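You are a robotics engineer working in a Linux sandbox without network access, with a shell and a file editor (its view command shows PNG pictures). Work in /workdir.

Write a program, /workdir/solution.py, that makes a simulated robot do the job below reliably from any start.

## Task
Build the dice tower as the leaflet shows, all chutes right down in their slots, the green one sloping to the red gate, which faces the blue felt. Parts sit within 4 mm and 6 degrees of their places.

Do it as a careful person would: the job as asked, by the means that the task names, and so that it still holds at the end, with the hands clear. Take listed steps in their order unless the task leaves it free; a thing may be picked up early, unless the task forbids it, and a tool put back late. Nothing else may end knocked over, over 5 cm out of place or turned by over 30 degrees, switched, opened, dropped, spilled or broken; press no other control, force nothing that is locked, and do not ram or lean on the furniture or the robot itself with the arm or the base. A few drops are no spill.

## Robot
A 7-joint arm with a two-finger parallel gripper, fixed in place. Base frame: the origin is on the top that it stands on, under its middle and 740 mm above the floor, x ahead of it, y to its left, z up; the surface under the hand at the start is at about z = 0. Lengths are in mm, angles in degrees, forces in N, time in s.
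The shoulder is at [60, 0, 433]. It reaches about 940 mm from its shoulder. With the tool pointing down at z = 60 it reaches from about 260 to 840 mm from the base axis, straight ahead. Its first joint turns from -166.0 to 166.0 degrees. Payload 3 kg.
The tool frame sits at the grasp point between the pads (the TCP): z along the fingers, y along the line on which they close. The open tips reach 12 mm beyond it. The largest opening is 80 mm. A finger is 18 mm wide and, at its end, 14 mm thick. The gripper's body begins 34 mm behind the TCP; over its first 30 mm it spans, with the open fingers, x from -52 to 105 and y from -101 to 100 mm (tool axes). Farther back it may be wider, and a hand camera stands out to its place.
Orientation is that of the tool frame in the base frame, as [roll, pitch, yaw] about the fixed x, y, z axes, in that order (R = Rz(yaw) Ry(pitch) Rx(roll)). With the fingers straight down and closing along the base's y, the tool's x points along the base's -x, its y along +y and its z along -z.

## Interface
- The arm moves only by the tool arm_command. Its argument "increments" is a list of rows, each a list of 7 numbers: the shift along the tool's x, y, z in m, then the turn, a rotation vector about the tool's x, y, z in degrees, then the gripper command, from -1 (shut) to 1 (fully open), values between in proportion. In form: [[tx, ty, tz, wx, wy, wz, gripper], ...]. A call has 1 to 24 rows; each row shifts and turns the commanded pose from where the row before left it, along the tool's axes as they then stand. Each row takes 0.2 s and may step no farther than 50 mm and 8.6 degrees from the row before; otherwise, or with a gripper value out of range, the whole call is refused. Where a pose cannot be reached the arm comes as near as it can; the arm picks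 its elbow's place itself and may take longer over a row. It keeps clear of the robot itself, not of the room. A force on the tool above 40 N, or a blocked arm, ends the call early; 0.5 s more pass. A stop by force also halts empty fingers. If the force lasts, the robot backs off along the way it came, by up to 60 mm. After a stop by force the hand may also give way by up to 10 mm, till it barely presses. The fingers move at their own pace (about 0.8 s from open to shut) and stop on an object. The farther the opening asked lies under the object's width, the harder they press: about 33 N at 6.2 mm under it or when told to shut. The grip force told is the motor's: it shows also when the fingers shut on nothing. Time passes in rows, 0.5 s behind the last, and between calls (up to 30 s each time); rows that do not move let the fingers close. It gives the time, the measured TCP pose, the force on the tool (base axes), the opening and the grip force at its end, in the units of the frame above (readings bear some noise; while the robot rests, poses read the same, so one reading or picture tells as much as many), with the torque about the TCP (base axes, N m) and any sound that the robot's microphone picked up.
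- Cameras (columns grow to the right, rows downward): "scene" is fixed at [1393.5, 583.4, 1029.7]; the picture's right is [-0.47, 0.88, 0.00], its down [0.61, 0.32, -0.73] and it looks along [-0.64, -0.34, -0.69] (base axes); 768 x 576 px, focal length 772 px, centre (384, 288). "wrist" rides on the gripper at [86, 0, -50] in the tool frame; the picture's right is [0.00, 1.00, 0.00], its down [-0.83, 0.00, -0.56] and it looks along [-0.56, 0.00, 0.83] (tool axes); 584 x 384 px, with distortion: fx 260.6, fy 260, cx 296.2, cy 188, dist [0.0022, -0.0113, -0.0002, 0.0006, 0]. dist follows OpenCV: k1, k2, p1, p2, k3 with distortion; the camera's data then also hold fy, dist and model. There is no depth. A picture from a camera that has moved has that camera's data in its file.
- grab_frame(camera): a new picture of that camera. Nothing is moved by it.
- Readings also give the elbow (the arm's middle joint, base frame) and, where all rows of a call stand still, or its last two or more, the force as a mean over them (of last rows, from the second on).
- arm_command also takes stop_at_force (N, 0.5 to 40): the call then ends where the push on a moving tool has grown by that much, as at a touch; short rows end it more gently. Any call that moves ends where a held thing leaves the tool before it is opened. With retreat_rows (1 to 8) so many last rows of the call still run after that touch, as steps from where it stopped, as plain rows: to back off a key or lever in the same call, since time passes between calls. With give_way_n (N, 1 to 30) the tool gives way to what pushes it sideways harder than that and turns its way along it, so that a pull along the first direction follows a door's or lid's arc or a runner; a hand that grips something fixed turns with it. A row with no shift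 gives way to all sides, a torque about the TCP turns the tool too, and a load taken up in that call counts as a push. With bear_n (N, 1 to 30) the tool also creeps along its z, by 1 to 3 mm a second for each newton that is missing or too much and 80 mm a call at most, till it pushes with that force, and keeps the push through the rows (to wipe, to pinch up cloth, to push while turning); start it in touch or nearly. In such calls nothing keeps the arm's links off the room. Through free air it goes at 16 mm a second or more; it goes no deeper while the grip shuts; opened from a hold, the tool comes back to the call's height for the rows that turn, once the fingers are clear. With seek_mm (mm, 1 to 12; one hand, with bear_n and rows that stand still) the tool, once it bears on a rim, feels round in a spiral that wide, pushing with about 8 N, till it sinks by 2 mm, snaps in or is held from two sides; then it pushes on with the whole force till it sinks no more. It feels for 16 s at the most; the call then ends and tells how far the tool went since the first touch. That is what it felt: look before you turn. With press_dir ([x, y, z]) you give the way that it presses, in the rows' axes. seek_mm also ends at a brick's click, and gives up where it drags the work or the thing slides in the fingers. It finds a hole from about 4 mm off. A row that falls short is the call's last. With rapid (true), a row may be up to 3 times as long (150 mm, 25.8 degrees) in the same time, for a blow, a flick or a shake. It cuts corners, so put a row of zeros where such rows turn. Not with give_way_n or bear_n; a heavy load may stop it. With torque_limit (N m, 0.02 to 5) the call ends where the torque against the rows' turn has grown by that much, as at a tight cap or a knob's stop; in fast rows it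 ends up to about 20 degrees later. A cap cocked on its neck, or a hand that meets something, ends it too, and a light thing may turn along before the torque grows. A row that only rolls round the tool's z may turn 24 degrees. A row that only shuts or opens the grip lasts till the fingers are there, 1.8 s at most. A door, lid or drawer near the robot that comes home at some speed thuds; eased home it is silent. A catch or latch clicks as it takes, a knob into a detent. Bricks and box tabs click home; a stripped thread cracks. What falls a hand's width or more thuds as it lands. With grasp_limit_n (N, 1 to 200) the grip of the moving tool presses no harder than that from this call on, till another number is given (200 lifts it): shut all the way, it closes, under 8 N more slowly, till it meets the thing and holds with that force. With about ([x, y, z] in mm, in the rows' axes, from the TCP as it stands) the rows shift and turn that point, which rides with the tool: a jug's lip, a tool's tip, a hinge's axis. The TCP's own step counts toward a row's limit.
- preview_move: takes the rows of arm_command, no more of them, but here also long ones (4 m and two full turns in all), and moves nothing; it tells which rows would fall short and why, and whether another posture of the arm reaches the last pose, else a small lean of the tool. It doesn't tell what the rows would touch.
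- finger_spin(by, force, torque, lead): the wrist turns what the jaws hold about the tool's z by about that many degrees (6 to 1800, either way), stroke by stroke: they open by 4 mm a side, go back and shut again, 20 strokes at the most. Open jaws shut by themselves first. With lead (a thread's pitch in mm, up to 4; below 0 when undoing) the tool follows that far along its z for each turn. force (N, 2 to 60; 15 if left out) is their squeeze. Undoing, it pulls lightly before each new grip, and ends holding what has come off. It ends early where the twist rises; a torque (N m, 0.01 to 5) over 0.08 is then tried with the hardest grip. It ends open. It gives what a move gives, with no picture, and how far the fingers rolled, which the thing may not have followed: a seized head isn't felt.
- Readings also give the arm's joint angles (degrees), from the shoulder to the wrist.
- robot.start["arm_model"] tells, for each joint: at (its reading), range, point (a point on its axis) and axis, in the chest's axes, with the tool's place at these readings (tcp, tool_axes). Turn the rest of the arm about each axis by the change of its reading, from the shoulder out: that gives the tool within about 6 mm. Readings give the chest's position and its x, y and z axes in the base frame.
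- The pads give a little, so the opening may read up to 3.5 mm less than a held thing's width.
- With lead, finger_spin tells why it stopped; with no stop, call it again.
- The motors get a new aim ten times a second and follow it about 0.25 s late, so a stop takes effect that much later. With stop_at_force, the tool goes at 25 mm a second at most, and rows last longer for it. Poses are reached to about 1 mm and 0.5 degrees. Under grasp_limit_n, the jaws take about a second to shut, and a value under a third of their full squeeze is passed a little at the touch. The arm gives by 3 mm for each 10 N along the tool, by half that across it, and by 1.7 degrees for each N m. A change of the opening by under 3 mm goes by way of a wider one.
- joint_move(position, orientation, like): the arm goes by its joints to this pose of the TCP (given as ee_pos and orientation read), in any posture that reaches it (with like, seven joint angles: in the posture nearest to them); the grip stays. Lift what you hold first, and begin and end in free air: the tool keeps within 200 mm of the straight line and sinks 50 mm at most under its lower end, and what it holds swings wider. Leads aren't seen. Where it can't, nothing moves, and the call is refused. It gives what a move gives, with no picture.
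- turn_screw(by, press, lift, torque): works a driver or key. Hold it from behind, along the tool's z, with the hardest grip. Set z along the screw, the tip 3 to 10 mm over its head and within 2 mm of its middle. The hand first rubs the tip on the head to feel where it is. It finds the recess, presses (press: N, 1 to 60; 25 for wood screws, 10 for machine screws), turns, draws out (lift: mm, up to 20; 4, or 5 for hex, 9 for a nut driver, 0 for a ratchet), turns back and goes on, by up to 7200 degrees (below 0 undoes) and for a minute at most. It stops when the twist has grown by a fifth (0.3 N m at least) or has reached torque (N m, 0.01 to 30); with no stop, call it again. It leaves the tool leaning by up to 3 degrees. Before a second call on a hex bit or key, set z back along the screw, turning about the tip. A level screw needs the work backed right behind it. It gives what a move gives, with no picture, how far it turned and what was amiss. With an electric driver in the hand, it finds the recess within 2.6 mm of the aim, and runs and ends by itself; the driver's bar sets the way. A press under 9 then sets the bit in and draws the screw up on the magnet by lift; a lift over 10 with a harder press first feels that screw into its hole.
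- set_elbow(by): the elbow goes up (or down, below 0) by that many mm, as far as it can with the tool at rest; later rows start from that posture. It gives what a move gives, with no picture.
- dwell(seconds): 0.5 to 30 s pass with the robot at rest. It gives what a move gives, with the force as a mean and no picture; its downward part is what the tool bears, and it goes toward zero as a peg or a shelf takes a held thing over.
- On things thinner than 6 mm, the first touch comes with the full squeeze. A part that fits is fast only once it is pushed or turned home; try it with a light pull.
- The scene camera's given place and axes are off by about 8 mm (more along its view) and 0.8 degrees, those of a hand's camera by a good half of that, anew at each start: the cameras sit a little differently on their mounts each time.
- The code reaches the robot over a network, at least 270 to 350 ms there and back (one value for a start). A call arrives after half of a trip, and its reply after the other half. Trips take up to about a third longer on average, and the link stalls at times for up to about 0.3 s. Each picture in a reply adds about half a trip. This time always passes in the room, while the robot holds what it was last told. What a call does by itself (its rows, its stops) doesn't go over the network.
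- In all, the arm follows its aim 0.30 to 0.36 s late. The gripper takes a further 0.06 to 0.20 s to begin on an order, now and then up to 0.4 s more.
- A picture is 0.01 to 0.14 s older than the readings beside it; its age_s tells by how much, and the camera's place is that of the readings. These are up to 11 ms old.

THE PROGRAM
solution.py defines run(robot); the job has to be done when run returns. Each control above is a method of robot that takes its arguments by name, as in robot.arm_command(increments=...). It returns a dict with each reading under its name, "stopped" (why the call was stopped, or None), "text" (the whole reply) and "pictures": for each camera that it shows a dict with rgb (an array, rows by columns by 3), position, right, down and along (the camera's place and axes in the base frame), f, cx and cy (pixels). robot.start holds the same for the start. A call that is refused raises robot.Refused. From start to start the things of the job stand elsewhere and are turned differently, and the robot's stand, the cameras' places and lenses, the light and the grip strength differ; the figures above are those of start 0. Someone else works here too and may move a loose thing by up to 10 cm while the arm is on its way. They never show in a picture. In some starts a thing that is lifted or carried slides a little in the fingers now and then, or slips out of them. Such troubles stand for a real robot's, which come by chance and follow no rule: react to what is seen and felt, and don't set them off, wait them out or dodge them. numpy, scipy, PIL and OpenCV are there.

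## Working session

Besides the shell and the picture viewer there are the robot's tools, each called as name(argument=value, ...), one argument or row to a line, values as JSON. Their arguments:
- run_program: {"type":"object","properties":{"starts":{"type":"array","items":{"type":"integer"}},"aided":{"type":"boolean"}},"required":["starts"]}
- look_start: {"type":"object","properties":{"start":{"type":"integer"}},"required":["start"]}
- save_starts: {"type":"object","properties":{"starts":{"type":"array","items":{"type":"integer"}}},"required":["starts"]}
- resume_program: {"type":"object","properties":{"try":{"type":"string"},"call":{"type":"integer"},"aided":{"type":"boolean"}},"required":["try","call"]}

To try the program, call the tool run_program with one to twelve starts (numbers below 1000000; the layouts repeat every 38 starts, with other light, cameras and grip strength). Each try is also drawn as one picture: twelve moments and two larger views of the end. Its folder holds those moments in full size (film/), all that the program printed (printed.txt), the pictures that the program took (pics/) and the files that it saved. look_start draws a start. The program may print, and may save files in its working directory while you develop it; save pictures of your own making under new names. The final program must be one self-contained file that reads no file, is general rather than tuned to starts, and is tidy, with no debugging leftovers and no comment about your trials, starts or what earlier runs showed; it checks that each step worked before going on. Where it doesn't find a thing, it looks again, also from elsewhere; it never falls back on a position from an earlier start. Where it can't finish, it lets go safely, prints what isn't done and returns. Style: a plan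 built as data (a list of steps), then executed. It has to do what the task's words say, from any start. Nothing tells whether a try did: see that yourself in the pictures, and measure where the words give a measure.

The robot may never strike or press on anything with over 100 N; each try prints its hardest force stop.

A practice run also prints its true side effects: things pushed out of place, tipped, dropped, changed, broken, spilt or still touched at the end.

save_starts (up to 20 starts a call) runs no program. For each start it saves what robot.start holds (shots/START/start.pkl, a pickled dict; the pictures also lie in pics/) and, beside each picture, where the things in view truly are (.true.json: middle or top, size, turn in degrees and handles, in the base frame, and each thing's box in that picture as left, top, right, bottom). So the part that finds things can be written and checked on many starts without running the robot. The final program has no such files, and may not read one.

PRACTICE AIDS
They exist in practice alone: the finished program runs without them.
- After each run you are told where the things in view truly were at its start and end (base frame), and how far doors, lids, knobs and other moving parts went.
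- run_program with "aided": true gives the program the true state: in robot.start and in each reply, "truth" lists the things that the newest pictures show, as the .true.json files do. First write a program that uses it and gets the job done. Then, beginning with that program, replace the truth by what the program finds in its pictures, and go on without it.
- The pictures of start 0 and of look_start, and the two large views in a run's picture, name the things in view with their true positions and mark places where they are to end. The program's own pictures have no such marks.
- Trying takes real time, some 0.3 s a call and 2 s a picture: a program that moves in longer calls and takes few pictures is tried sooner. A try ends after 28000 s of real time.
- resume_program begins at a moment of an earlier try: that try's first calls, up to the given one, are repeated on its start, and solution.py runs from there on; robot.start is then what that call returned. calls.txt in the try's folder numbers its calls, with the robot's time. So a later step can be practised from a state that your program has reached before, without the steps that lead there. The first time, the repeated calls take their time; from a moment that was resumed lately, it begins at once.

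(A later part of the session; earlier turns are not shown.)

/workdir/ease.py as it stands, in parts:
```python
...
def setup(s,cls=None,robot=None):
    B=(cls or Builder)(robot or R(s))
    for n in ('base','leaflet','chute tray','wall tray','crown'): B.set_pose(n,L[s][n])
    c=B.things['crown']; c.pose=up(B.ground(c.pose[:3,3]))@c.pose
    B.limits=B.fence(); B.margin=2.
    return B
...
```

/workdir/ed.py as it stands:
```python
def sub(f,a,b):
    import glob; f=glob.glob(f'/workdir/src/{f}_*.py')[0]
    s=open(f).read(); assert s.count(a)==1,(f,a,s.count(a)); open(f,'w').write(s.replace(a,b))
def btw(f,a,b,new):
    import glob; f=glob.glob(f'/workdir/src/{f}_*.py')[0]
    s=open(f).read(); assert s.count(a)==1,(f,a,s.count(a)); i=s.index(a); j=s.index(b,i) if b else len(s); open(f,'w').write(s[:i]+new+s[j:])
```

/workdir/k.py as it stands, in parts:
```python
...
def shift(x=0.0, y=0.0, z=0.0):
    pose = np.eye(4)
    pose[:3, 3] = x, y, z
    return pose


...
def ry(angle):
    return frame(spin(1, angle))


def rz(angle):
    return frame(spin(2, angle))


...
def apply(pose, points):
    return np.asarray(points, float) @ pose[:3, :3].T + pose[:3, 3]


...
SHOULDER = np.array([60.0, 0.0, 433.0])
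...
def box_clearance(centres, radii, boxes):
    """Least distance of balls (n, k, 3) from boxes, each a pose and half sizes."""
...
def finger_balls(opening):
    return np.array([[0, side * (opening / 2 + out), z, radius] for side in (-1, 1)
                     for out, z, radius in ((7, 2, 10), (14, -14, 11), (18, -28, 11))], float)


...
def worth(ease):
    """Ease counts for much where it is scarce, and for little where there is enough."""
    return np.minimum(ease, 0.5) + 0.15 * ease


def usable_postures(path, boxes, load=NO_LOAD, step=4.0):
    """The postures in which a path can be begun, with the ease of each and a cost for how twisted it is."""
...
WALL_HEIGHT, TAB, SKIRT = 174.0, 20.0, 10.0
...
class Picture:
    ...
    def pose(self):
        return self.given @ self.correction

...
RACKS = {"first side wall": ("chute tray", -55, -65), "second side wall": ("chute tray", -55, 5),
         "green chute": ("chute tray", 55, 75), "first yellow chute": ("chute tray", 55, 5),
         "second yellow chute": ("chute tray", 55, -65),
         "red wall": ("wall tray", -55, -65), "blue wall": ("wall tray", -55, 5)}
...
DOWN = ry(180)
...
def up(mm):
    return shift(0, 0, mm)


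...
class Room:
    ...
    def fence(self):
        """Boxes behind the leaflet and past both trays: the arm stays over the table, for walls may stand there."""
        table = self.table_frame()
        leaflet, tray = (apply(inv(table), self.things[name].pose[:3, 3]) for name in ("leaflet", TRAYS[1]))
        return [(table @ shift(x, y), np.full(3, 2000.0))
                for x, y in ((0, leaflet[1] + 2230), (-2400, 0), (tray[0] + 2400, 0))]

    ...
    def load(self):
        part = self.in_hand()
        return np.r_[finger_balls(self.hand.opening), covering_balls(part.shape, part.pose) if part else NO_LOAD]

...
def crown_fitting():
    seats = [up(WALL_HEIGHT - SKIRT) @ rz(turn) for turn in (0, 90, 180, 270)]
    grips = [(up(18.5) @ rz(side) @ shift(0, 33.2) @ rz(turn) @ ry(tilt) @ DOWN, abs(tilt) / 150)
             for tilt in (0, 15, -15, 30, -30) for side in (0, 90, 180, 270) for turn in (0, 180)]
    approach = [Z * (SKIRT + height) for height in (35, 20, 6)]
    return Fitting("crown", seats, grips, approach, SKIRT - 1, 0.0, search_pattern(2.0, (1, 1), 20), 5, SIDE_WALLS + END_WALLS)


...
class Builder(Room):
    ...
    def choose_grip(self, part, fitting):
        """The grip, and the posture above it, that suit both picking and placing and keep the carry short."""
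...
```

```bash
cd /workdir && cat > e3.py <<'E'
from ed import sub,btw
btw('c','def finger_balls','def clearance','''def finger_balls(opening):
    """Balls that cover the fingers; the first two are their tips."""
    return np.array([[0, side * (opening / 2 + out), z, radius]
                     for out, z, radius in ((7, 2, 10), (14, -14, 11), (18, -28, 11)) for side in (-1, 1)], float)


''')
sub('h','''        best, choice = -np.inf, None
        for grip, cost in fitting.grips:
            if worth(1.0) - cost < best:
                continue
            at = part.pose @ grip
            picks, pick_ease, pick_strain = usable_postures([up(45) @ at, at], pick_boxes, finger_balls(34))
''','''        best, choice, (tips, shanks) = -np.inf, None, np.split(finger_balls(34), [2])
        for grip, cost in fitting.grips:
            at = part.pose @ grip
            if worth(1.0) - cost < best or box_clearance(apply(at, tips[:, :3])[None], 7, pick_boxes) < 0:
                continue
            picks, pick_ease, pick_strain = usable_postures([up(45) @ at, at], pick_boxes, shanks)
''')
sub('h','up(18.5)','up(19.5)')
E
python3 e3.py && python3 dev.py && (python3 sim.py $(seq 0 2 37) > sim_a.txt 2>&1 & python3 sim.py $(seq 1 2 37) > sim_b.txt 2>&1; wait); cat sim_a.txt sim_b.txt | sort -n | cut -c1-230
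```

```text
 0 wall  73 over  -33 jr  7  |(9) |(2) |4  704 z332 j132 |2  660 z422 j173 |4  827 z320 j192 |2  268 z192 j103 |2  544 z298 j124 |2  509 z273 j 90 |2  509 z414 j125 |2  400 z254 j 94 34s [0.0, [0.0, 0.0, 26.0], 0.87, 0.87]
 1 wall 132 over -107 jr 15  |(8) |(1) |2  425 z306 j123 |2  374 z292 j 93 |2  247 z215 j 59 |2  452 z283 j100 |1  283 z233 j 60 |2  401 z345 j 76 |3  650 z377 j124 |2  504 z260 j 53 19s [0.0, [0.0, -20.0, 13.0], 0.82, 0.82]
 2 wall 133 over  -77 jr 10  |(8) |(1) |2  424 z303 j 51 |3  401 z304 j122 |1  110 z164 j 61 |3  543 z354 j 88 |1  217 z233 j 80 |2  428 z294 j 80 |3  726 z360 j152 |2  357 z253 j 50 26s [0.0, [0.0, -40.0, 13.0], 0.93, 0.93]
 3 wall  96 over  -65 jr 13  |(10) |(1) |2  545 z303 j165 |2  495 z334 j144 |3  664 z331 j188 |1  260 z192 j 53 |2  478 z278 j 82 |2  543 z271 j 85 |2  297 z284 j 71 |2  372 z265 j 81 24s [0.0, [0.0, 0.0, 26.0], 1.0, 1.0]
 4 wall  89 over  -62 jr  5  |(8) |(1) |2  514 z306 j 80 |2  437 z351 j 64 |3  247 z194 j134 |2  435 z200 j 92 |2  394 z274 j 93 |2  336 z287 j 73 |3  528 z330 j151 |2  444 z241 j144 26s [0.4, [20.0, 0.0, 0.0], 0.9, 0.9]
 5 wall  98 over  -28 jr  4  |(9) |1  500 z283 j133 |2  536 z332 j 97 |4  728 z313 j150 |3  370 z231 j122 |2  490 z302 j122 |2  449 z291 j 58 |3  389 z311 j 60 |2  377 z238 j 69 22s [0.95, 0.95]
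 6 wall  91 over  -41 jr  8  |(8) |(1) |4  631 z312 j189 |3  657 z382 j118 |2  593 z365 j 75 |2  435 z192 j130 |1  372 z234 j 47 |3  590 z313 j 60 |2  598 z405 j 61 |2  436 z240 j 50 22s [0.09, [0.0, -20.0, 0.0], 0.83, 0.83]
 7 wall 182 over -110 jr 12  |(8) |(1) |2  524 z368 j111 |2  378 z299 j 89 |2  141 z164 j 64 |2  690 z377 j134 |1  260 z233 j 76 |2  340 z307 j 72 |2  766 z485 j 92 |2  538 z264 j 65 21s [0.0, [0.0, 0.0, -13.0], 1.0, 1.0]
 8 wall 118 over  -63 jr 16  |(8) |2  481 z392 j112 |2  586 z352 j122 |3  607 z307 j 92 |1  237 z192 j 53 |2  384 z284 j 93 |3  627 z418 j 79 |2  447 z380 j 59 |2  482 z261 j 61 22s [1.0, 1.0]
 9 wall  87 over   15 jr  7  |(10) |2  518 z329 j 96 |2  470 z306 j103 |3  510 z288 j124 |1  294 z192 j 59 |2  543 z318 j 91 |2  470 z294 j 62 |3  365 z293 j 55 |2  348 z242 j 58 21s [1.0, 1.0]
10 wall 109 over  -54 jr  7  |(8) |(1) |3  607 z303 j164 |3  583 z352 j145 |5  825 z304 j164 |2  272 z192 j 63 |2  536 z273 j 95 |2  510 z276 j 89 |2  510 z433 j 82 |2  350 z241 j 58 33s [0.0, [0.0, 0.0, -13.0], 1.0, 1.0]
11 wall 123 over -102 jr 10  |(8) |(1) |2  513 z303 j185 |2  455 z337 j192 |3  627 z342 j150 |1  239 z192 j 58 |2  516 z336 j 80 |2  547 z297 j100 |2  365 z288 j 78 |2  323 z262 j 60 28s [0.08, [20.0, 0.0, 0.0], 0.86, 0.86]
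12 wall 117 over  -64 jr 11  |(8) |(1) |2  445 z324 j124 |2  606 z389 j122 |3  729 z320 j 98 |2  281 z192 j 56 |2  533 z302 j 77 |3  690 z383 j120 |2  281 z313 j 71 |2  434 z261 j 58 27s [0.0, [0.0, 0.0, -40.0], 0.97, 0.97]
13 wall  93 over -114 jr  3  |(8) |(1) |2  539 z350 j124 |2  479 z340 j128 |2  867 z364 j123 |2  303 z192 j 50 |2  467 z289 j 94 |2  482 z412 j 58 |2  622 z389 j 79 |2  433 z261 j 57 35s [0.0, [40.0, 0.0, 13.0], 0.47, 0.47]
14 wall 162 over  -85 jr 11  |(8) |2  505 z336 j114 |2  421 z323 j110 |1  226 z164 j 56 |2  506 z295 j 64 |1  284 z233 j 68 |2  309 z308 j 52 |3  615 z382 j101 |2  456 z239 j 62 19s [1.0, 1.0]
15 wall 105 over  -71 jr  6  |(10) |2  557 z330 j 96 |2  661 z440 j157 |5  823 z308 j173 |2  304 z192 j 80 |2  623 z328 j100 |2  442 z295 j 80 |2  497 z432 j 72 |2  411 z257 j 89 28s [1.0, 1.0]
16 wall 106 over    0 jr  4  |(9) |2  446 z356 j 63 |2  584 z349 j 77 |2  146 z164 j 77 |3  700 z308 j132 |1  210 z234 j 46 |2  363 z286 j 78 |3  716 z286 j102 |2  310 z259 j 49 32s [0.9, 0.9]
17 wall 102 over  -58 jr  3  |(9) |2  503 z365 j 63 |1  422 z298 j 58 |3  313 z220 j141 |4  690 z300 j184 |1  211 z233 j 58 |2  364 z284 j 84 |3  641 z328 j 87 |2  512 z264 j 95 25s [1.0, 1.0]
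18 wall 104 over  106 jr  4  |(10) |2  501 z340 j 98 |2  666 z449 j 94 |5  636 z203 j181 |2  283 z192 j101 |2  362 z233 j 92 |3  659 z418 j 95 |2  405 z300 j 48 |2  367 z263 j 55 28s [1.0, 1.0]
19 wall  68 over   30 jr  9  |(11) |(1) |3  502 z303 j 96 |3  699 z416 j103 |4  624 z217 j170 |2  375 z224 j 67 |2  362 z233 j102 |3  591 z411 j102 |2  661 z485 j 53 |2  402 z254 j 78 29s [0.0, [0.0, 0.0, -26.0], 1.0, 1.0]
20 wall 117 over   21 jr 12  |(8) |2  401 z303 j 46 |3  606 z410 j 65 |3  450 z221 j127 |3  385 z245 j102 |1  277 z233 j 81 |3  485 z335 j 99 |2  731 z483 j 52 |2  373 z258 j 45 23s [1.0, 1.0]
21 wall 119 over  -82 jr 10  |(9) |2  448 z322 j113 |2  376 z316 j 96 |2  387 z280 j 85 |1  260 z192 j 45 |1  388 z267 j 91 |2  353 z307 j 48 |4  983 z423 j153 |2  505 z261 j 50 23s [1.0, 1.0]
22 wall 111 over  -92 jr  4  |(8) |(1) |2  479 z295 j 70 |1  388 z282 j 77 |2  273 z164 j 61 |2  456 z272 j108 |2  402 z288 j 96 |2  332 z285 j 74 |3  747 z351 j128 |2  422 z237 j 94 25s [0.0, [0.0, 20.0, -13.0], 0.67, 0.67]
23 wall 134 over -135 jr 10  |(9) |(2) |2  493 z363 j 98 |2  382 z333 j 74 |2  575 z413 j 84 |2  447 z283 j100 |1  294 z233 j 80 |2  305 z307 j 88 |3  628 z379 j111 |2  500 z261 j 59 27s [0.0, [20.0, 40.0, 40.0], 0.83, 0.83]
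24 wall  85 over   23 jr  9  |(8) |2  403 z334 j 57 |3  664 z412 j 91 |4  575 z176 j125 |3  345 z235 j125 |1  278 z233 j 78 |3  474 z282 j 85 |2  728 z482 j 58 !!put on the crown: no grip on the crown is within reach 23s [1.0, 1.0
25 wall 138 over  -61 jr 12  |(9) |3  426 z311 j143 |2  569 z390 j118 |3  698 z369 j 93 |2  292 z197 j 67 |3  538 z272 j 80 |3  557 z309 j 50 |2  462 z313 j 64 |2  516 z260 j 58 19s [1.0, 1.0]
26 wall  93 over -130 jr  6  |(8) |4  584 z303 j172 |2  712 z401 j178 |3  838 z417 j152 |1  239 z192 j 66 |2  497 z274 j109 |2  505 z278 j 85 |2  510 z414 j 96 |2  438 z262 j 86 30s [0.49, 0.49]
27 wall  93 over   26 jr 14  |(8) |(1) |2  363 z335 j100 |3  449 z312 j100 |3  754 z335 j101 |2  228 z192 j 50 |3  435 z273 j 55 |3  538 z310 j 60 |2  415 z314 j 71 |2  491 z236 j 63 18s [0.0, [0.0, 0.0, 26.0], 1.0, 1.0]
28 wall  97 over  -67 jr  6  |(8) |(1) |2  571 z306 j151 |3  652 z412 j144 |2  717 z372 j135 |2  273 z192 j 67 |2  546 z287 j124 |2  453 z297 j 96 |2  581 z433 j 84 |2  333 z247 j 38 22s [0.0, [0.0, 0.0, 13.0], 0.69, 0.69]
29 wall 106 over  -37 jr  7  |(9) |4  641 z323 j147 |2  553 z325 j145 |3  750 z343 j135 |1  267 z192 j 59 |2  512 z271 j 96 |2  529 z276 j 79 |2  267 z311 j 71 |2  414 z237 j 89 23s [1.0, 1.0]
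30 wall 120 over  -75 jr 10  |(8) |(1) |3  508 z319 j202 |2  489 z336 j152 |2  697 z326 j 79 |2  252 z192 j 68 |2  490 z291 j 90 |3  629 z379 j100 |2  292 z311 j 97 |2  429 z261 j 57 27s [0.0, [40.0, -20.0, -13.0], 0.61, 0.61]
31 wall  89 over   15 jr  3  |(9) |(1) |2  327 z305 j 97 |2  653 z428 j 87 |2  541 z360 j 78 |2  405 z267 j 78 |2  515 z260 j 83 |3  593 z331 j118 |3  984 z549 j119 |2  585 z259 j 60 26s [0.0, [0.0, 0.0, 13.0], 1.0, 1.0]
32 wall 100 over  -29 jr  7  |(8) |2  518 z275 j106 |1  389 z270 j 98 |3  529 z291 j135 |2  306 z192 j 77 |2  455 z282 j 88 |2  374 z319 j 69 |2  813 z482 j118 |2  472 z255 j 96 21s [1.0, 1.0]
33 wall  72 over   20 jr  9  |(10) |(2) |2  540 z321 j112 |3  649 z409 j178 |4  599 z300 j212 |1  216 z192 j 56 |2  515 z280 j122 |3  990 z330 j130 |2  301 z289 j 73 |2  457 z263 j172 31s [0.0, [0.0, 0.0, 26.0], 1.0, 1.0]
34 wall 146 over  -98 jr 13  |(8) |2  400 z295 j 91 |2  392 z324 j 84 |2  193 z164 j 48 |3  528 z304 j 79 |1  212 z233 j 56 |2  313 z307 j 68 |3  674 z372 j 80 |2  503 z260 j 59 18s [1.0, 1.0]
35 wall 168 over  -61 jr  6  |(8) |2  457 z303 j 66 |3  562 z365 j137 |1  120 z164 j 64 |3  575 z344 j104 |1  267 z235 j 59 |2  391 z291 j114 |2  841 z382 j123 |2  494 z254 j172 26s [0.71, 0.71]
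36 wall  86 over   59 jr  6  |(10) |(2) |1  526 z279 j124 |3 1120 z415 j155 |3  855 z294 j149 |1  275 z192 j 53 |2  611 z306 j128 |2  501 z279 j 86 |2  544 z403 j 87 |2  378 z269 j 96 26s [0.0, [20.0, -0.0, 13.0], 1.0, 1.0]
37 wall  84 over  -57 jr  9  |(8) |2  420 z303 j 48 |3  527 z366 j 75 |3  321 z164 j 75 |3  729 z364 j116 |1  194 z233 j 52 |2  338 z286 j 71 |3  643 z330 j 80 |2  521 z244 j148 25s [1.0, 1.0]
```

```bash
cd /workdir && cat > e4.py <<'E'
from ed import sub,btw
btw('h','    grips = [(up(19.5)','    approach = [Z * (SKIRT','''    grips = [(up(height) @ rz(side) @ shift(0, 33.2) @ rz(turn) @ ry(tilt) @ DOWN, abs(tilt) / 150 + (height > 20) / 10)
             for height, tilts in ((19.5, (0, 15, -15, 30, -30)), (25.5, (15, -15, 30, -30, 42, -42)))
             for tilt in tilts for side in (0, 90, 180, 270) for turn in (0, 180)]
''')
E
python3 e4.py && python3 dev.py && cat > t2.py <<'E'
import k
from ease import *
np.set_printoptions(precision=1,suppress=True,linewidth=200)
class Fake:
    def __init__(s,n): s.start=pickle.load(open(f'shots/{n}/start.pkl','rb'))
notes=[]
k.trace=lambda *a: notes.append(a)
for n in range(38):
    B=setup(n,Builder,Fake(n)); B.margin=2.; B.limits=B.fence()
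    for p in RACKS: B.things[p].pose=None
    c=B.things['crown']; r=np.hypot(*(c.pose[:2,3]-SHOULDER[:2]))
    if r<740: continue
    B.make_room=lambda f:None
    t=time.time()
    try: B.choose_grip(c,crown_fitting()); a=notes[-1]; print(n,'r %.0f'%r,a[2],'%.2f'%a[3],a[4],'%.1fs'%(time.time()-t))
    except Trouble as e: print(n,r,e)
E
python3 t2.py
```

```text
0 r 848 [  0.   33.2  25.5 -46.6   0.  173.9] 0.10 [ 14.1  78.2  13.6  51.3  20.3  36.  107. ] 0.8s
3 r 782 [-33.2   0.   19.5   0.   -0.   90. ] 0.48 [-28.6  70.1   2.3  59.8  -2.8  50.1 -37. ] 0.7s
4 r 828 [-33.2   0.   19.5  23.5  23.5 -87.8] 0.14 [  19.4   76.3   15.6   62.3  -27.1   14.2 -173. ] 1.6s
9 r 763 [  0.   33.2  19.5   0.   -0.  180. ] 0.49 [33.4 63.7  3.3 72.5 -4.3 43.9 67. ] 1.1s
15 r 838 [ -0.  -33.2  19.5 -46.6   0.  173.9] 0.13 [  34.    76.7  -11.7   60.1    5.7   15.  -165. ] 1.0s
17 r 840 [ -0.  -33.2  19.5   0.   30.   -0. ] 0.19 [ 23.6  76.7  11.4  54.4  24.9  35.4 103. ] 1.9s
19 r 848 [  0.   33.2  19.5 -46.6   0.  173.9] 0.17 [ 19.8  78.2   2.9  50.9  34.4  34.6 107. ] 0.7s
22 r 821 [ 33.2  -0.   19.5 -11.8 -11.8 -89.4] 0.31 [ 31.1  75.6   3.9  54.    0.8  36.  -17. ] 2.2s
24 r 850 [  0.   33.2  25.5 -46.6   0.  173.9] 0.04 [ 22.3  78.    5.6  50.5  30.5  35.7 107. ] 0.5s
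26 r 832 [ 33.2  -0.   19.5  23.5  23.5 -87.8] 0.21 [  40.2   74.3  -11.4   58.8  -26.4   33.7 -101. ] 2.1s
29 r 816 [ 33.2  -0.   19.5 -11.8 -11.8 -89.4] 0.33 [ 25.8  72.7   4.5  57.4  12.8  43.1 -69. ] 1.8s
32 r 842 [ 33.2  -0.   25.5 -23.5 -23.5 -87.8] 0.04 [ 18.3  77.5  22.2  60.1 -10.8  19.  -29. ] 1.0s
33 r 844 [-33.2   0.   19.5  23.5  23.5 -87.8] 0.16 [  26.8   78.6   13.3   56.6   -6.5   17.1 -197. ] 0.7s
35 r 838 [ -0.  -33.2  19.5   0.   30.   -0. ] 0.03 [  52.3   81.2   31.3   59.3  -33.9   20.  -193. ] 0.9s
36 r 820 [ -0.  -33.2  19.5  -0.  -15.   -0. ] 0.34 [31.4 75.  -2.8 55.1 -2.7 35.6 19. ] 1.9s
37 r 839 [  0.   33.2  19.5 -46.6   0.  173.9] 0.17 [  28.1   77.     6.7   58.7   -0.1   15.1 -193. ] 0.8s
```

run_program(
  starts=[51,53,54,55,56,57,58,59,60,61,62,63],
  aided=true,
)

```text
start 51: the program ran to its end; ended at 272 s after 136 calls; force stops 0; side effects: none; picture: runs/020_start51/film.png
truly, at the start (base frame, mm): tower base middle [439.0, 334.0, 14.0], turned 63.0 degrees; long chute middle [737.0, 238.0, 42.0], turned -173.0 degrees; short chute middle [728.0, 308.0, 29.0], turned -173.0 degrees; short chute middle [719.0, 377.0, 29.0], turned -173.0 degrees; slotted side wall middle [828.0, 391.0, 95.0], turned -173.0 degrees; slotted side wall middle [837.0, 322.0, 95.0], turned 7.0 degrees; blue end wall middle [201.0, 332.0, 95.0], turned 175.0 degrees; red gate wall middle [207.0, 402.0, 95.0], turned 175.0 degrees; tower crown middle [89.0, 366.0, 23.0], turned -173.0 degrees; tower wall tray middle [147.0, 341.0, 13.0], turned 175.0 degrees
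truly, at the end (base frame, mm): tower base middle [456.0, 369.0, 14.0], turned 76.0 degrees; long chute middle [986.0, 7.0, 3.0], turned 51.0 degrees; short chute middle [728.0, 308.0, 29.0], turned -173.0 degrees; short chute middle [719.0, 377.0, 29.0], turned -173.0 degrees; slotted side wall middle [412.0, 324.0, 96.0], turned 76.0 degrees; slotted side wall middle [472.0, 309.0, 96.0], turned 76.0 degrees; blue end wall middle [201.0, 332.0, 95.0], turned 175.0 degrees; red gate wall middle [207.0, 402.0, 95.0], turned 175.0 degrees; tower crown middle [89.0, 366.0, 23.0], turned -173.0 degrees; dice tower leaflet middle [453.0, 23.0, 133.0], turned 173.0 degrees; tower chute tray middle [782.0, 320.0, 13.0], turned -173.0 degrees
Trying to slide in the green chute: the arm was stopped (the held thing left the tool; the commanded pose is now the measured one).
Trying to slide in the green chute: cannot find the green chute.
Trying to slide in the green chute: cannot find the green chute.
Trying to slide in the green chute: cannot find the green chute.
Not done: slide in the green chute, slide in the middle chute, slide in the top chute, stand the red gate wall, stand the blue wall, put on the crown.

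start 53: the program ran to its end; ended at 667 s after 311 calls; force stops 0; side effects: none; picture: runs/020_start53/film.png
truly, at the start (base frame, mm): tower base middle [557.0, 173.0, 14.0], turned -86.0 degrees; long chute middle [303.0, 17.0, 42.0], turned 41.0 degrees; short chute middle [349.0, -35.0, 29.0], turned 41.0 degrees; short chute middle [395.0, -88.0, 29.0], turned 41.0 degrees; slotted side wall middle [266.0, -108.0, 95.0], turned -139.0 degrees; blue end wall middle [700.0, 338.0, 95.0], turned 55.0 degrees; red gate wall middle [757.0, 298.0, 95.0], turned 55.0 degrees; tower crown middle [799.0, 396.0, 23.0], turned 14.0 degrees; tower chute tray middle [311.0, -75.0, 13.0], turned 41.0 degrees
truly, at the end (base frame, mm): tower base middle [557.0, 173.0, 14.0], turned -86.0 degrees; long chute middle [553.0, 229.0, 58.0], turned 4.0 degrees; short chute middle [554.0, 218.0, 114.0], turned -176.0 degrees; short chute middle [552.0, 239.0, 155.0], turned -176.0 degrees; slotted side wall middle [584.0, 230.0, 96.0], turned -86.0 degrees; slotted side wall middle [522.0, 226.0, 96.0], turned -86.0 degrees; blue end wall middle [551.0, 259.0, 96.0], turned 4.0 degrees; red gate wall middle [555.0, 197.0, 96.0], turned 4.0 degrees; tower crown middle [552.0, 228.0, 188.0], turned 4.0 degrees; tower wall tray middle [735.0, 380.0, 13.0], turned 55.0 degrees; dice tower leaflet middle [288.0, 374.0, 133.0], turned 41.0 degrees; tower chute tray middle [310.0, -75.0, 13.0], turned 41.0 degrees
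The dice tower is built.

start 54: the simulator could not run this start; take another

start 55: the program ran to its end; ended at 531 s after 241 calls; force stops 0; side effects: none; picture: runs/020_start55/film.png
truly, at the start (base frame, mm): tower base middle [547.0, 115.0, 14.0], turned 83.0 degrees; long chute middle [304.0, 29.0, 42.0], turned 43.0 degrees; short chute middle [352.0, -22.0, 29.0], turned 43.0 degrees; short chute middle [400.0, -73.0, 29.0], turned 43.0 degrees; slotted side wall middle [320.0, -148.0, 95.0], turned 43.0 degrees; slotted side wall middle [272.0, -98.0, 95.0], turned -137.0 degrees; blue end wall middle [749.0, 315.0, 95.0], turned 63.0 degrees; red gate wall middle [812.0, 283.0, 95.0], turned 63.0 degrees; tower crown middle [778.0, 436.0, 23.0], turned -97.0 degrees; dice tower leaflet middle [317.0, 332.0, 133.0], turned 52.0 degrees; tower chute tray middle [315.0, -63.0, 13.0], turned 43.0 degrees
truly, at the end (base frame, mm): tower base middle [547.0, 115.0, 14.0], turned 83.0 degrees; long chute middle [541.0, 59.0, 58.0], turned -7.0 degrees; short chute middle [543.0, 71.0, 114.0], turned -7.0 degrees; short chute middle [541.0, 43.0, 161.0], turned -17.0 degrees; slotted side wall middle [510.0, 64.0, 96.0], turned 84.0 degrees; slotted side wall middle [572.0, 57.0, 96.0], turned 83.0 degrees; blue end wall middle [749.0, 315.0, 95.0], turned 63.0 degrees; red gate wall middle [812.0, 283.0, 95.0], turned 63.0 degrees; tower crown middle [778.0, 436.0, 23.0], turned -97.0 degrees; tower chute tray middle [317.0, -65.0, 13.0], turned 43.0 degrees; dice tower leaflet middle [317.0, 332.0, 133.0], turned 52.0 degrees
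Trying to slide in the top chute: the second yellow chute is not home.
Trying to slide in the top chute: the second yellow chute is not home.
Trying to slide in the top chute: the second yellow chute is not home.
Trying to slide in the top chute: the second yellow chute is not home.
Not done: slide in the top chute, stand the red gate wall, stand the blue wall, put on the crown.

start 56: the program ran to its end; ended at 702 s after 330 calls; force stops 0; side effects: none; picture: runs/020_start56/film.png
truly, at the start (base frame, mm): tower base middle [529.0, 232.0, 14.0], turned 143.0 degrees; long chute middle [293.0, 119.0, 42.0], turned 55.0 degrees; short chute middle [351.0, 78.0, 29.0], turned 55.0 degrees; short chute middle [408.0, 38.0, 29.0], turned 55.0 degrees; slotted side wall middle [344.0, -52.0, 95.0], turned 55.0 degrees; slotted side wall middle [287.0, -12.0, 95.0], turned -125.0 degrees; blue end wall middle [681.0, 422.0, 95.0], turned 60.0 degrees; red gate wall middle [742.0, 387.0, 95.0], turned 60.0 degrees; tower crown middle [630.0, 465.0, 23.0], turned 134.0 degrees; dice tower leaflet middle [288.0, 489.0, 133.0], turned 32.0 degrees
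truly, at the end (base frame, mm): tower base middle [530.0, 232.0, 14.0], turned 143.0 degrees; long chute middle [575.0, 199.0, 58.0], turned 53.0 degrees; short chute middle [566.0, 206.0, 114.0], turned 53.0 degrees; short chute middle [583.0, 194.0, 155.0], turned 53.0 degrees; slotted side wall middle [556.0, 175.0, 96.0], turned 143.0 degrees; slotted side wall middle [593.0, 224.0, 96.0], turned 143.0 degrees; blue end wall middle [599.0, 181.0, 96.0], turned 53.0 degrees; red gate wall middle [550.0, 218.0, 96.0], turned 53.0 degrees; tower crown middle [574.0, 200.0, 188.0], turned 143.0 degrees; tower chute tray middle [322.0, 31.0, 13.0], turned 55.0 degrees; tower wall tray middle [713.0, 467.0, 13.0], turned 60.0 degrees; dice tower leaflet middle [288.0, 489.0, 133.0], turned 32.0 degrees
The dice tower is built.

start 57: the program ran to its end; ended at 700 s after 332 calls; force stops 0; side effects: none; picture: runs/020_start57/film.png
truly, at the start (base frame, mm): tower base middle [637.0, 121.0, 14.0], turned 154.0 degrees; long chute middle [345.0, -8.0, 42.0], turned 40.0 degrees; short chute middle [389.0, -62.0, 29.0], turned 40.0 degrees; short chute middle [434.0, -116.0, 29.0], turned 40.0 degrees; slotted side wall middle [350.0, -186.0, 95.0], turned 40.0 degrees; slotted side wall middle [305.0, -132.0, 95.0], turned -140.0 degrees; blue end wall middle [757.0, 250.0, 95.0], turned 42.0 degrees; red gate wall middle [803.0, 198.0, 95.0], turned 42.0 degrees; tower crown middle [848.0, 314.0, 23.0], turned 67.0 degrees; dice tower leaflet middle [325.0, 318.0, 133.0], turned 45.0 degrees; tower wall tray middle [801.0, 283.0, 13.0], turned 42.0 degrees; tower chute tray middle [350.0, -101.0, 13.0], turned 40.0 degrees
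truly, at the end (base frame, mm): tower base middle [637.0, 121.0, 14.0], turned 128.0 degrees; long chute middle [671.0, 77.0, 58.0], turned 38.0 degrees; short chute middle [663.0, 86.0, 114.0], turned 38.0 degrees; short chute middle [677.0, 69.0, 155.0], turned 38.0 degrees; slotted side wall middle [646.0, 59.0, 96.0], turned 128.0 degrees; slotted side wall middle [695.0, 97.0, 96.0], turned 128.0 degrees; blue end wall middle [689.0, 54.0, 96.0], turned 38.0 degrees; red gate wall middle [652.0, 102.0, 96.0], turned 38.0 degrees; tower crown middle [670.0, 77.0, 188.0], turned 128.0 degrees; tower wall tray middle [801.0, 283.0, 13.0], turned 42.0 degrees; tower chute tray middle [351.0, -101.0, 13.0], turned 40.0 degrees; dice tower leaflet middle [325.0, 318.0, 133.0], turned 45.0 degrees
The dice tower is built.

start 58: the program ran to its end; ended at 698 s after 362 calls; force stops 0; side effects: none; picture: runs/020_start58/film.png
truly, at the start (base frame, mm): tower base middle [422.0, -399.0, 14.0], turned 71.0 degrees; long chute middle [183.0, -301.0, 42.0], turned 4.0 degrees; short chute middle [188.0, -371.0, 29.0], turned 4.0 degrees; short chute middle [193.0, -441.0, 29.0], turned 4.0 degrees; slotted side wall middle [83.0, -449.0, 95.0], turned 4.0 degrees; slotted side wall middle [78.0, -379.0, 95.0], turned -176.0 degrees; blue end wall middle [695.0, -380.0, 95.0], turned 8.0 degrees; red gate wall middle [704.0, -449.0, 95.0], turned 8.0 degrees; tower crown middle [668.0, -312.0, 23.0], turned 7.0 degrees; dice tower leaflet middle [444.0, -57.0, 133.0], turned 7.0 degrees; tower chute tray middle [133.0, -380.0, 13.0], turned 4.0 degrees
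truly, at the end (base frame, mm): tower base middle [422.0, -399.0, 14.0], turned 71.0 degrees; long chute middle [404.0, -452.0, 58.0], turned -19.0 degrees; short chute middle [407.0, -441.0, 114.0], turned 161.0 degrees; short chute middle [402.0, -461.0, 155.0], turned -19.0 degrees; slotted side wall middle [375.0, -441.0, 96.0], turned 71.0 degrees; slotted side wall middle [434.0, -461.0, 96.0], turned 71.0 degrees; blue end wall middle [395.0, -480.0, 96.0], turned -19.0 degrees; red gate wall middle [414.0, -422.0, 96.0], turned -18.0 degrees; tower crown middle [646.0, -332.0, 35.0], turned 6.0 degrees; tower chute tray middle [133.0, -380.0, 13.0], turned 4.0 degrees
Trying to put on the crown: the arm was stopped (the held thing left the tool; the commanded pose is now the measured one).
Trying to put on the crown: cannot find the crown.
Trying to put on the crown: cannot find the crown.
Trying to put on the crown: cannot find the crown.
Not done: put on the crown.

start 59: the program ran to its end; ended at 625 s after 306 calls; force stops 0; side effects: none; picture: runs/020_start59/film.png
truly, at the start (base frame, mm): tower base middle [395.0, 352.0, 14.0], turned 96.0 degrees; long chute middle [622.0, 283.0, 42.0], turned -176.0 degrees; short chute middle [616.0, 353.0, 29.0], turned -176.0 degrees; short chute middle [611.0, 423.0, 29.0], turned -176.0 degrees; slotted side wall middle [721.0, 431.0, 95.0], turned -176.0 degrees; slotted side wall middle [726.0, 361.0, 95.0], turned 4.0 degrees; blue end wall middle [102.0, 327.0, 95.0], turned 177.0 degrees; red gate wall middle [106.0, 397.0, 95.0], turned 177.0 degrees; tower crown middle [6.0, 373.0, 23.0], turned -10.0 degrees; dice tower leaflet middle [392.0, 6.0, 133.0], turned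 174.0 degrees; tower chute tray middle [671.0, 362.0, 13.0], turned -176.0 degrees
truly, at the end (base frame, mm): tower base middle [395.0, 352.0, 14.0], turned 96.0 degrees; long chute middle [402.0, 296.0, 58.0], turned -174.0 degrees; short chute middle [400.0, 308.0, 114.0], turned -174.0 degrees; short chute middle [403.0, 287.0, 155.0], turned 6.0 degrees; slotted side wall middle [371.0, 294.0, 96.0], turned 96.0 degrees; blue end wall middle [405.0, 267.0, 96.0], turned -174.0 degrees; red gate wall middle [398.0, 328.0, 96.0], turned -174.0 degrees; tower crown middle [401.0, 298.0, 188.0], turned -84.0 degrees; dice tower leaflet middle [392.0, 6.0, 133.0], turned 174.0 degrees; tower chute tray middle [671.0, 361.0, 13.0], turned -176.0 degrees
The dice tower is built.

start 60: the program ran to its end; ended at 685 s after 317 calls; force stops 0; side effects: none; picture: runs/020_start60/film.png
truly, at the start (base frame, mm): tower base middle [556.0, 104.0, 14.0], turned 0.0 degrees; long chute middle [337.0, -17.0, 42.0], turned 37.0 degrees; short chute middle [379.0, -74.0, 29.0], turned 37.0 degrees; short chute middle [421.0, -130.0, 29.0], turned 37.0 degrees; slotted side wall middle [332.0, -195.0, 95.0], turned 37.0 degrees; slotted side wall middle [290.0, -139.0, 95.0], turned -143.0 degrees; blue end wall middle [733.0, 328.0, 95.0], turned 46.0 degrees; red gate wall middle [783.0, 279.0, 95.0], turned 46.0 degrees; tower crown middle [760.0, 429.0, 23.0], turned 138.0 degrees; tower chute tray middle [338.0, -110.0, 13.0], turned 37.0 degrees
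truly, at the end (base frame, mm): tower base middle [555.0, 103.0, 14.0], turned -25.0 degrees; long chute middle [504.0, 126.0, 58.0], turned 65.0 degrees; short chute middle [515.0, 121.0, 114.0], turned 65.0 degrees; short chute middle [496.0, 131.0, 155.0], turned 65.0 degrees; slotted side wall middle [493.0, 98.0, 96.0], turned -25.0 degrees; blue end wall middle [478.0, 139.0, 96.0], turned 66.0 degrees; red gate wall middle [533.0, 113.0, 96.0], turned 66.0 degrees; tower crown middle [506.0, 126.0, 188.0], turned 66.0 degrees; dice tower leaflet middle [303.0, 348.0, 133.0], turned 53.0 degrees; tower chute tray middle [338.0, -111.0, 13.0], turned 37.0 degrees; tower wall tray middle [774.0, 364.0, 13.0], turned 46.0 degrees
The dice tower is built.

start 61: the program ran to its end; ended at 648 s after 312 calls; force stops 0; side effects: none; picture: runs/020_start61/film.png
truly, at the start (base frame, mm): tower base middle [504.0, 278.0, 14.0], turned 102.0 degrees; long chute middle [683.0, 267.0, 42.0], turned 170.0 degrees; short chute middle [695.0, 337.0, 29.0], turned 170.0 degrees; short chute middle [706.0, 406.0, 29.0], turned 170.0 degrees; slotted side wall middle [815.0, 387.0, 95.0], turned 170.0 degrees; slotted side wall middle [803.0, 318.0, 95.0], turned -10.0 degrees; blue end wall middle [229.0, 315.0, 95.0], turned 172.0 degrees; red gate wall middle [239.0, 384.0, 95.0], turned 172.0 degrees; tower crown middle [100.0, 320.0, 23.0], turned 171.0 degrees; tower wall tray middle [175.0, 327.0, 13.0], turned 172.0 degrees
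truly, at the end (base frame, mm): tower base middle [476.0, 310.0, 14.0], turned 127.0 degrees; long chute middle [510.0, 265.0, 58.0], turned 37.0 degrees; short chute middle [502.0, 274.0, 114.0], turned -143.0 degrees; short chute middle [515.0, 257.0, 155.0], turned 37.0 degrees; slotted side wall middle [484.0, 247.0, 96.0], turned 127.0 degrees; blue end wall middle [528.0, 242.0, 96.0], turned -143.0 degrees; red gate wall middle [491.0, 291.0, 96.0], turned -143.0 degrees; tower crown middle [509.0, 266.0, 188.0], turned 127.0 degrees; dice tower leaflet middle [494.0, 0.0, 133.0], turned -173.0 degrees; tower chute tray middle [749.0, 329.0, 13.0], turned 171.0 degrees; tower wall tray middle [175.0, 327.0, 13.0], turned 172.0 degrees
The dice tower is built.

start 62: the simulator could not run this start; take another

start 63: the program ran to its end; ended at 118 s after 46 calls; force stops 0; side effects: none; picture: runs/020_start63/film.png
truly, at the start (base frame, mm): tower base middle [548.0, 292.0, 14.0], turned -91.0 degrees; long chute middle [737.0, 266.0, 42.0], turned -172.0 degrees; short chute middle [728.0, 335.0, 29.0], turned -172.0 degrees; short chute middle [718.0, 405.0, 29.0], turned -172.0 degrees; slotted side wall middle [827.0, 419.0, 95.0], turned -172.0 degrees; slotted side wall middle [837.0, 350.0, 95.0], turned 8.0 degrees; blue end wall middle [204.0, 339.0, 95.0], turned -167.0 degrees; red gate wall middle [189.0, 407.0, 95.0], turned -167.0 degrees; tower crown middle [73.0, 379.0, 23.0], turned 160.0 degrees; tower wall tray middle [150.0, 332.0, 13.0], turned -167.0 degrees
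truly, at the end (base frame, mm): tower base middle [548.0, 292.0, 14.0], turned -91.0 degrees; long chute middle [737.0, 266.0, 42.0], turned -172.0 degrees; short chute middle [728.0, 335.0, 29.0], turned -172.0 degrees; short chute middle [718.0, 405.0, 29.0], turned -172.0 degrees; slotted side wall middle [827.0, 419.0, 95.0], turned -172.0 degrees; slotted side wall middle [837.0, 350.0, 95.0], turned 8.0 degrees; blue end wall middle [204.0, 339.0, 95.0], turned -167.0 degrees; red gate wall middle [189.0, 407.0, 95.0], turned -167.0 degrees; tower crown middle [73.0, 379.0, 23.0], turned 160.0 degrees
Trying to find the kit: cannot find the base.
Trying to find the kit: cannot find the base.
Trying to find the kit: cannot find the base.
Trying to find the kit: cannot find the base.
Not done: find the kit, measure the camera's mount, set the base to hand, stand the first side wall, stand the second side wall, keep the base to hand, slide in the green chute, slide in the middle chute, slide in the top chute, stand the red gate wall, stand the blue wall, put on the crown.
```

```bash
cd /workdir && python3 rep.py 020 | cut -c1-520; for s in 51 58; do grep -B16 -A3 "STOP.*left the tool" runs/020_start$s/trace.txt | grep -v "fit\|pic " | cut -c1-170; done; grep -A3 "left the tool" runs/020_start51/stops.txt | cut -c1-300; tail -14 runs/020_start51/calls.txt | tr '\n' ';'
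python3 -c "
import cv2,numpy as np
a=[cv2.imread(f'runs/020_start{s}/film.png')[600:] for s in (51,58,55)]; cv2.imwrite('v/a.jpg',np.vstack(a))"
```

```text
51 (L13) |0 |1 |2 shift |3 |4 |5 |6 [131] STOP joint_move the held thing left the tool; the commanded pose is now the  [0.00 -0.10 -0.30] [-0.02 0.02 0.01] [131] SOUND heard thud [131] TROUBLE Trouble('the arm was stopped (the held thing left the tool; the commanded pose is now the measured one)') [131] NOTE recover False |6 [132] TROUBLE Trouble('cannot find the green chute') [132] NOTE recover True |6 [133] TROUBLE Trouble('cannot find the green chute') [133] NOTE recover False |6 [134] TROUBLE Trouble('cannot fi
Trying to slide in the green chute: cannot find the green chute.
Trying to slide in the green chute: cannot find the green chute.
Trying to slide in the green chute: ca
53 (L15) |0 |1 |2 |3 |4 |5 |6 [125] NOTE hop by rows |7 |8 |9 |10 hops2 |11 t 606.90 cpu 54.62 :: The dice tower is built.
54 (L16) |0 |1 |2 |3 |4 hops3 |5 |6 [129] NOTE hop by rows |7 |8 SLIDE[203][-1.6, 0.1, 6.1] tilt 1/0.13 SLIDE[206][-2.0, 1.0, 5.8] tilt 45/44.97 SLIDE[210][-1.8, 0.1, 6.3] tilt 45/44.99 |9 |10 SLIDE[274][-0.5, -0.1, 3.1] tilt 0/0.10 SLIDE[278][-0.7, 0.4, 2.8] tilt 0/0.10 |11 t 597.10 cpu 55.47 :: The dice tower is built.
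55 (L17) |0 |1 |2 |3 |4 |5 |6 [129] NOTE hop by rows |7 |8 [223] TROUBLE Trouble('the second yellow chute is not home') [223] NOTE recover False hops7 |8 [228] TROUBLE Trouble('the second yellow chute is not home') [228] NOTE recover True |8 [233] TROUBLE Trouble('the second yellow chute is not home') [233] NOTE recover False |8 [238] TROUBLE Trouble('the second yellow chute is not home') [238] NOTE recover True t 518.40 cpu 47.87 :: Trying to slide in the top chute: the second yellow chute is not home.
Trying to slide in the top chute: the second yellow chute is not home.
Trying to slide in the top chute: the second yellow chute is not home.
Trying to slide in the top chute: the second yellow chute is not home.
Not done: slide 
56 (L18) |0 |1 |2 |3 [35] NOTE hop by rows SLIDE[54][-5.3, -1.0, 15.3] tilt 0/0.18 SLIDE[59][-4.7, 0.3, 15.3] tilt 0/0.08 SLIDE[64][-5.2, 1.1, 15.8] tilt 0/0.09 hops18 |4 |5 |6 [144] NOTE hop by rows |7 |8 |9 |10 |11 t 646.80 cpu 55.05 :: The dice tower is built.
57 (L19) |0 |1 |2 shift |3 hops3 |4 hops6 |5 |6 |7 |8 |9 |10 |11 t 639.20 cpu 62.52 :: The dice tower is built.
58 (L20) |0 |1 |2 |3 |4 |5 |6 |7 |8 |9 |10 |11 [291] STOP joint_move the held thing left the tool; the commanded pose is now the  [0.40 -1.50 0.20] [0.00 0.00 0.03] [291] TROUBLE Trouble('the arm was stopped (the held thing left the tool; the commanded pose is now the measured one)') [291] NOTE recover False |11 [307] spot crown 0.79 [307] TROUBLE Trouble('cannot find the crown') [307] NOTE recover True |11 [334] spot crown 0.78 [334] TROUBLE Trouble('cannot find the crown') [334] NOTE recover False |11 [360] spot 
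Trying to put on the crown: cannot find the crown.
Trying to put on the crown: cannot find the crown.
Trying to put on the crown: cannot find the crown.
Not done: put on the cr
59 (L21) |0 |1 |2 |3 |4 |5 |6 |7 |8 |9 |10 [246] NOTE hop by rows [261] NOTE hop by rows |11 t 568.50 cpu 48.90 :: The dice tower is built.
60 (L22) |0 |1 |2 shift |3 hops7 |4 |5 |6 |7 |8 |9 |10 hops3 |11 t 630.50 cpu 58.25 :: The dice tower is built.
61 (L23) |0 |1 |2 shift |3 |4 |5 |6 |7 |8 |9 |10 |11 t 588.90 cpu 55.56 :: The dice tower is built.
62 (L24) |0 |1 |2 |3 SLIDE[48][0.5, -0.5, 9.2] tilt 0/0.14 SLIDE[52][1.2, -1.4, 8.9] tilt 0/0.19 SLIDE[56][1.2, -1.2, 8.6] tilt 0/0.17 |4 |5 |6 SLIDE[115][-0.6, -1.1, 7.5] tilt 0/0.05 [118] NOTE hop by rows SLIDE[122][-1.2, -0.4, 7.0] tilt 45/45.16 SLIDE[126][-1.5, -0.4, 7.8] tilt 45/45.14 |7 |8 |9 |10 SLIDE[260][2.9, -0.6, 2.2] tilt 3/0.13 SLIDE[264][3.0, -1.0, 2.5] tilt 3/0.12 [295] TROUBLE Trouble('the blue wall does not go in') [295] NOTE recover False hops31 |10 SLIDE[301][5.3, -0.4, 2.2] tilt 4/0.11 SLIDE[305
63 (L25) |0 [5] spot base 0.72 [8] spot base 0.72 [11] spot base 0.71 [11] TROUBLE Trouble('cannot find the base') [11] NOTE recover False |0 [16] spot base 0.72 [16] spot wall tray 0.74 [19] spot base 0.72 [19] spot wall tray 0.76 [22] spot base 0.71 [22] TROUBLE Trouble('cannot find the base') [22] NOTE recover True |0 [27] spot base 0.72 [27] spot wall tray 0.74 [30] spot base 0.72 [30] spot wall tray 0.76 [33] spot base 0.71 [33] TROUBLE Trouble('cannot find the base') [33] NOTE recover False |0 [38] spot base 
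Trying to find the kit: cannot find the base.
Trying to find the kit: cannot find the base.
Trying to find the kit: cannot find the base.
Not done: find the kit, measure the camera's mount, set the base to hand, stand the first side wall, stand the secon
[112] ==== step 6 slide in the green chute t 231.20 cpu 27.57
[113]   hop [  4.6  51.9  14.7  94.   -2.3  26.  -47.4] [728.7 230.3 115.8] 0.10 234.10
[115] grip green chute [  0.   0.  58.   0.  -0. 180.] 0.30 [23.83 55.61 -5.6  81.78  6.94 42.94  7.  ]
[116]   hop [ 11.5  31.8   6.6 112.8   2.8  32.  -19. ] [654.4 200.8 194. ] 0.10 238.90
[117]   hop [23.5 55.7 -5.2 81.6  6.7 43.2  7. ] [735.7 237.  110.9] 0.10 240.90
[125] closed 4.50
[126] in hand [-1.53  0.27  0.39  0.12 -0.02  0.1 ]
[129]   TRUTH held long chute err(tool) [-0.28  0.18  0.52] tilt 0 est 0.27 yaw -172.00 est -172.36
[130]   hop [  7.5  29.1  -1.8 102.8  14.3  28.9  30.8] [774.2  78.3 307.9] 5.10 263.50
[131] STOP joint_move the held thing left the tool; the commanded pose is now the  [0.00 -0.10 -0.30] [-0.02 0.02 0.01]
[131]   hop [  7.5  29.1  -1.8 102.7  14.5  29.   31.1] [774.   78.6 308. ] 0.00 264.70
[131] SOUND heard thud
[131] TROUBLE Trouble('the arm was stopped (the held thing left the tool; the commanded pose is now the measured one)')
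[275]   hop [-21.2  59.2  -4.5  73.8  -5.3  58.7 -33.5] [ 684.3 -307.9  103.9] 0.00 554.20
[277] grip crown [ 0.  33.2 19.5  0.  -0.   0. ] 0.55 [-23.12  52.65  -1.66  94.78   2.45  32.6  -33.  ]
[278]   hop [-20.4  45.7  -8.8  90.3  -3.7  49.8 -21.3] [ 650.8 -335.2  167.5] 0.00 560.00
[279]   hop [-23.   52.7  -1.8  94.9   2.2  32.4 -32.6] [ 664.7 -277.8   72.7] 0.00 561.70
[286] closed 10.70
[287] in hand [ 0.69 -0.51  0.43 -0.15  0.01 -0.28]
[290]   TRUTH held tower crown err(tool) [ 0.35 -0.35  0.85] tilt 0 est 0.18 yaw 7.00 est 6.55
[291] STOP joint_move the held thing left the tool; the commanded pose is now the  [0.40 -1.50 0.20] [0.00 0.00 0.03]
[291]   hop [-33.2  17.6  -5.1 123.6   1.4  38.6 -32.8] [ 505.  -352.1  255.6] 0.00 582.10
[291] TROUBLE Trouble('the arm was stopped (the held thing left the tool; the commanded pose is now the measured one)')
[291] NOTE recover False
stopped: the held thing left the tool; the commanded pose is now the measured one

123 251.4 s arm_command;124 252.8 s arm_command;125 255.0 s arm_command;126 255.5 s grab_frame;127 258.0 s arm_command;128 259.8 s arm_command;129 260.2 s grab_frame;130 263.5 s joint_move;131 264.7 s joint_move;132 266.1 s dwell;133 267.5 s dwell;134 268.8 s dwell;135 270.2 s dwell;136 272.0 s arm_command;
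```

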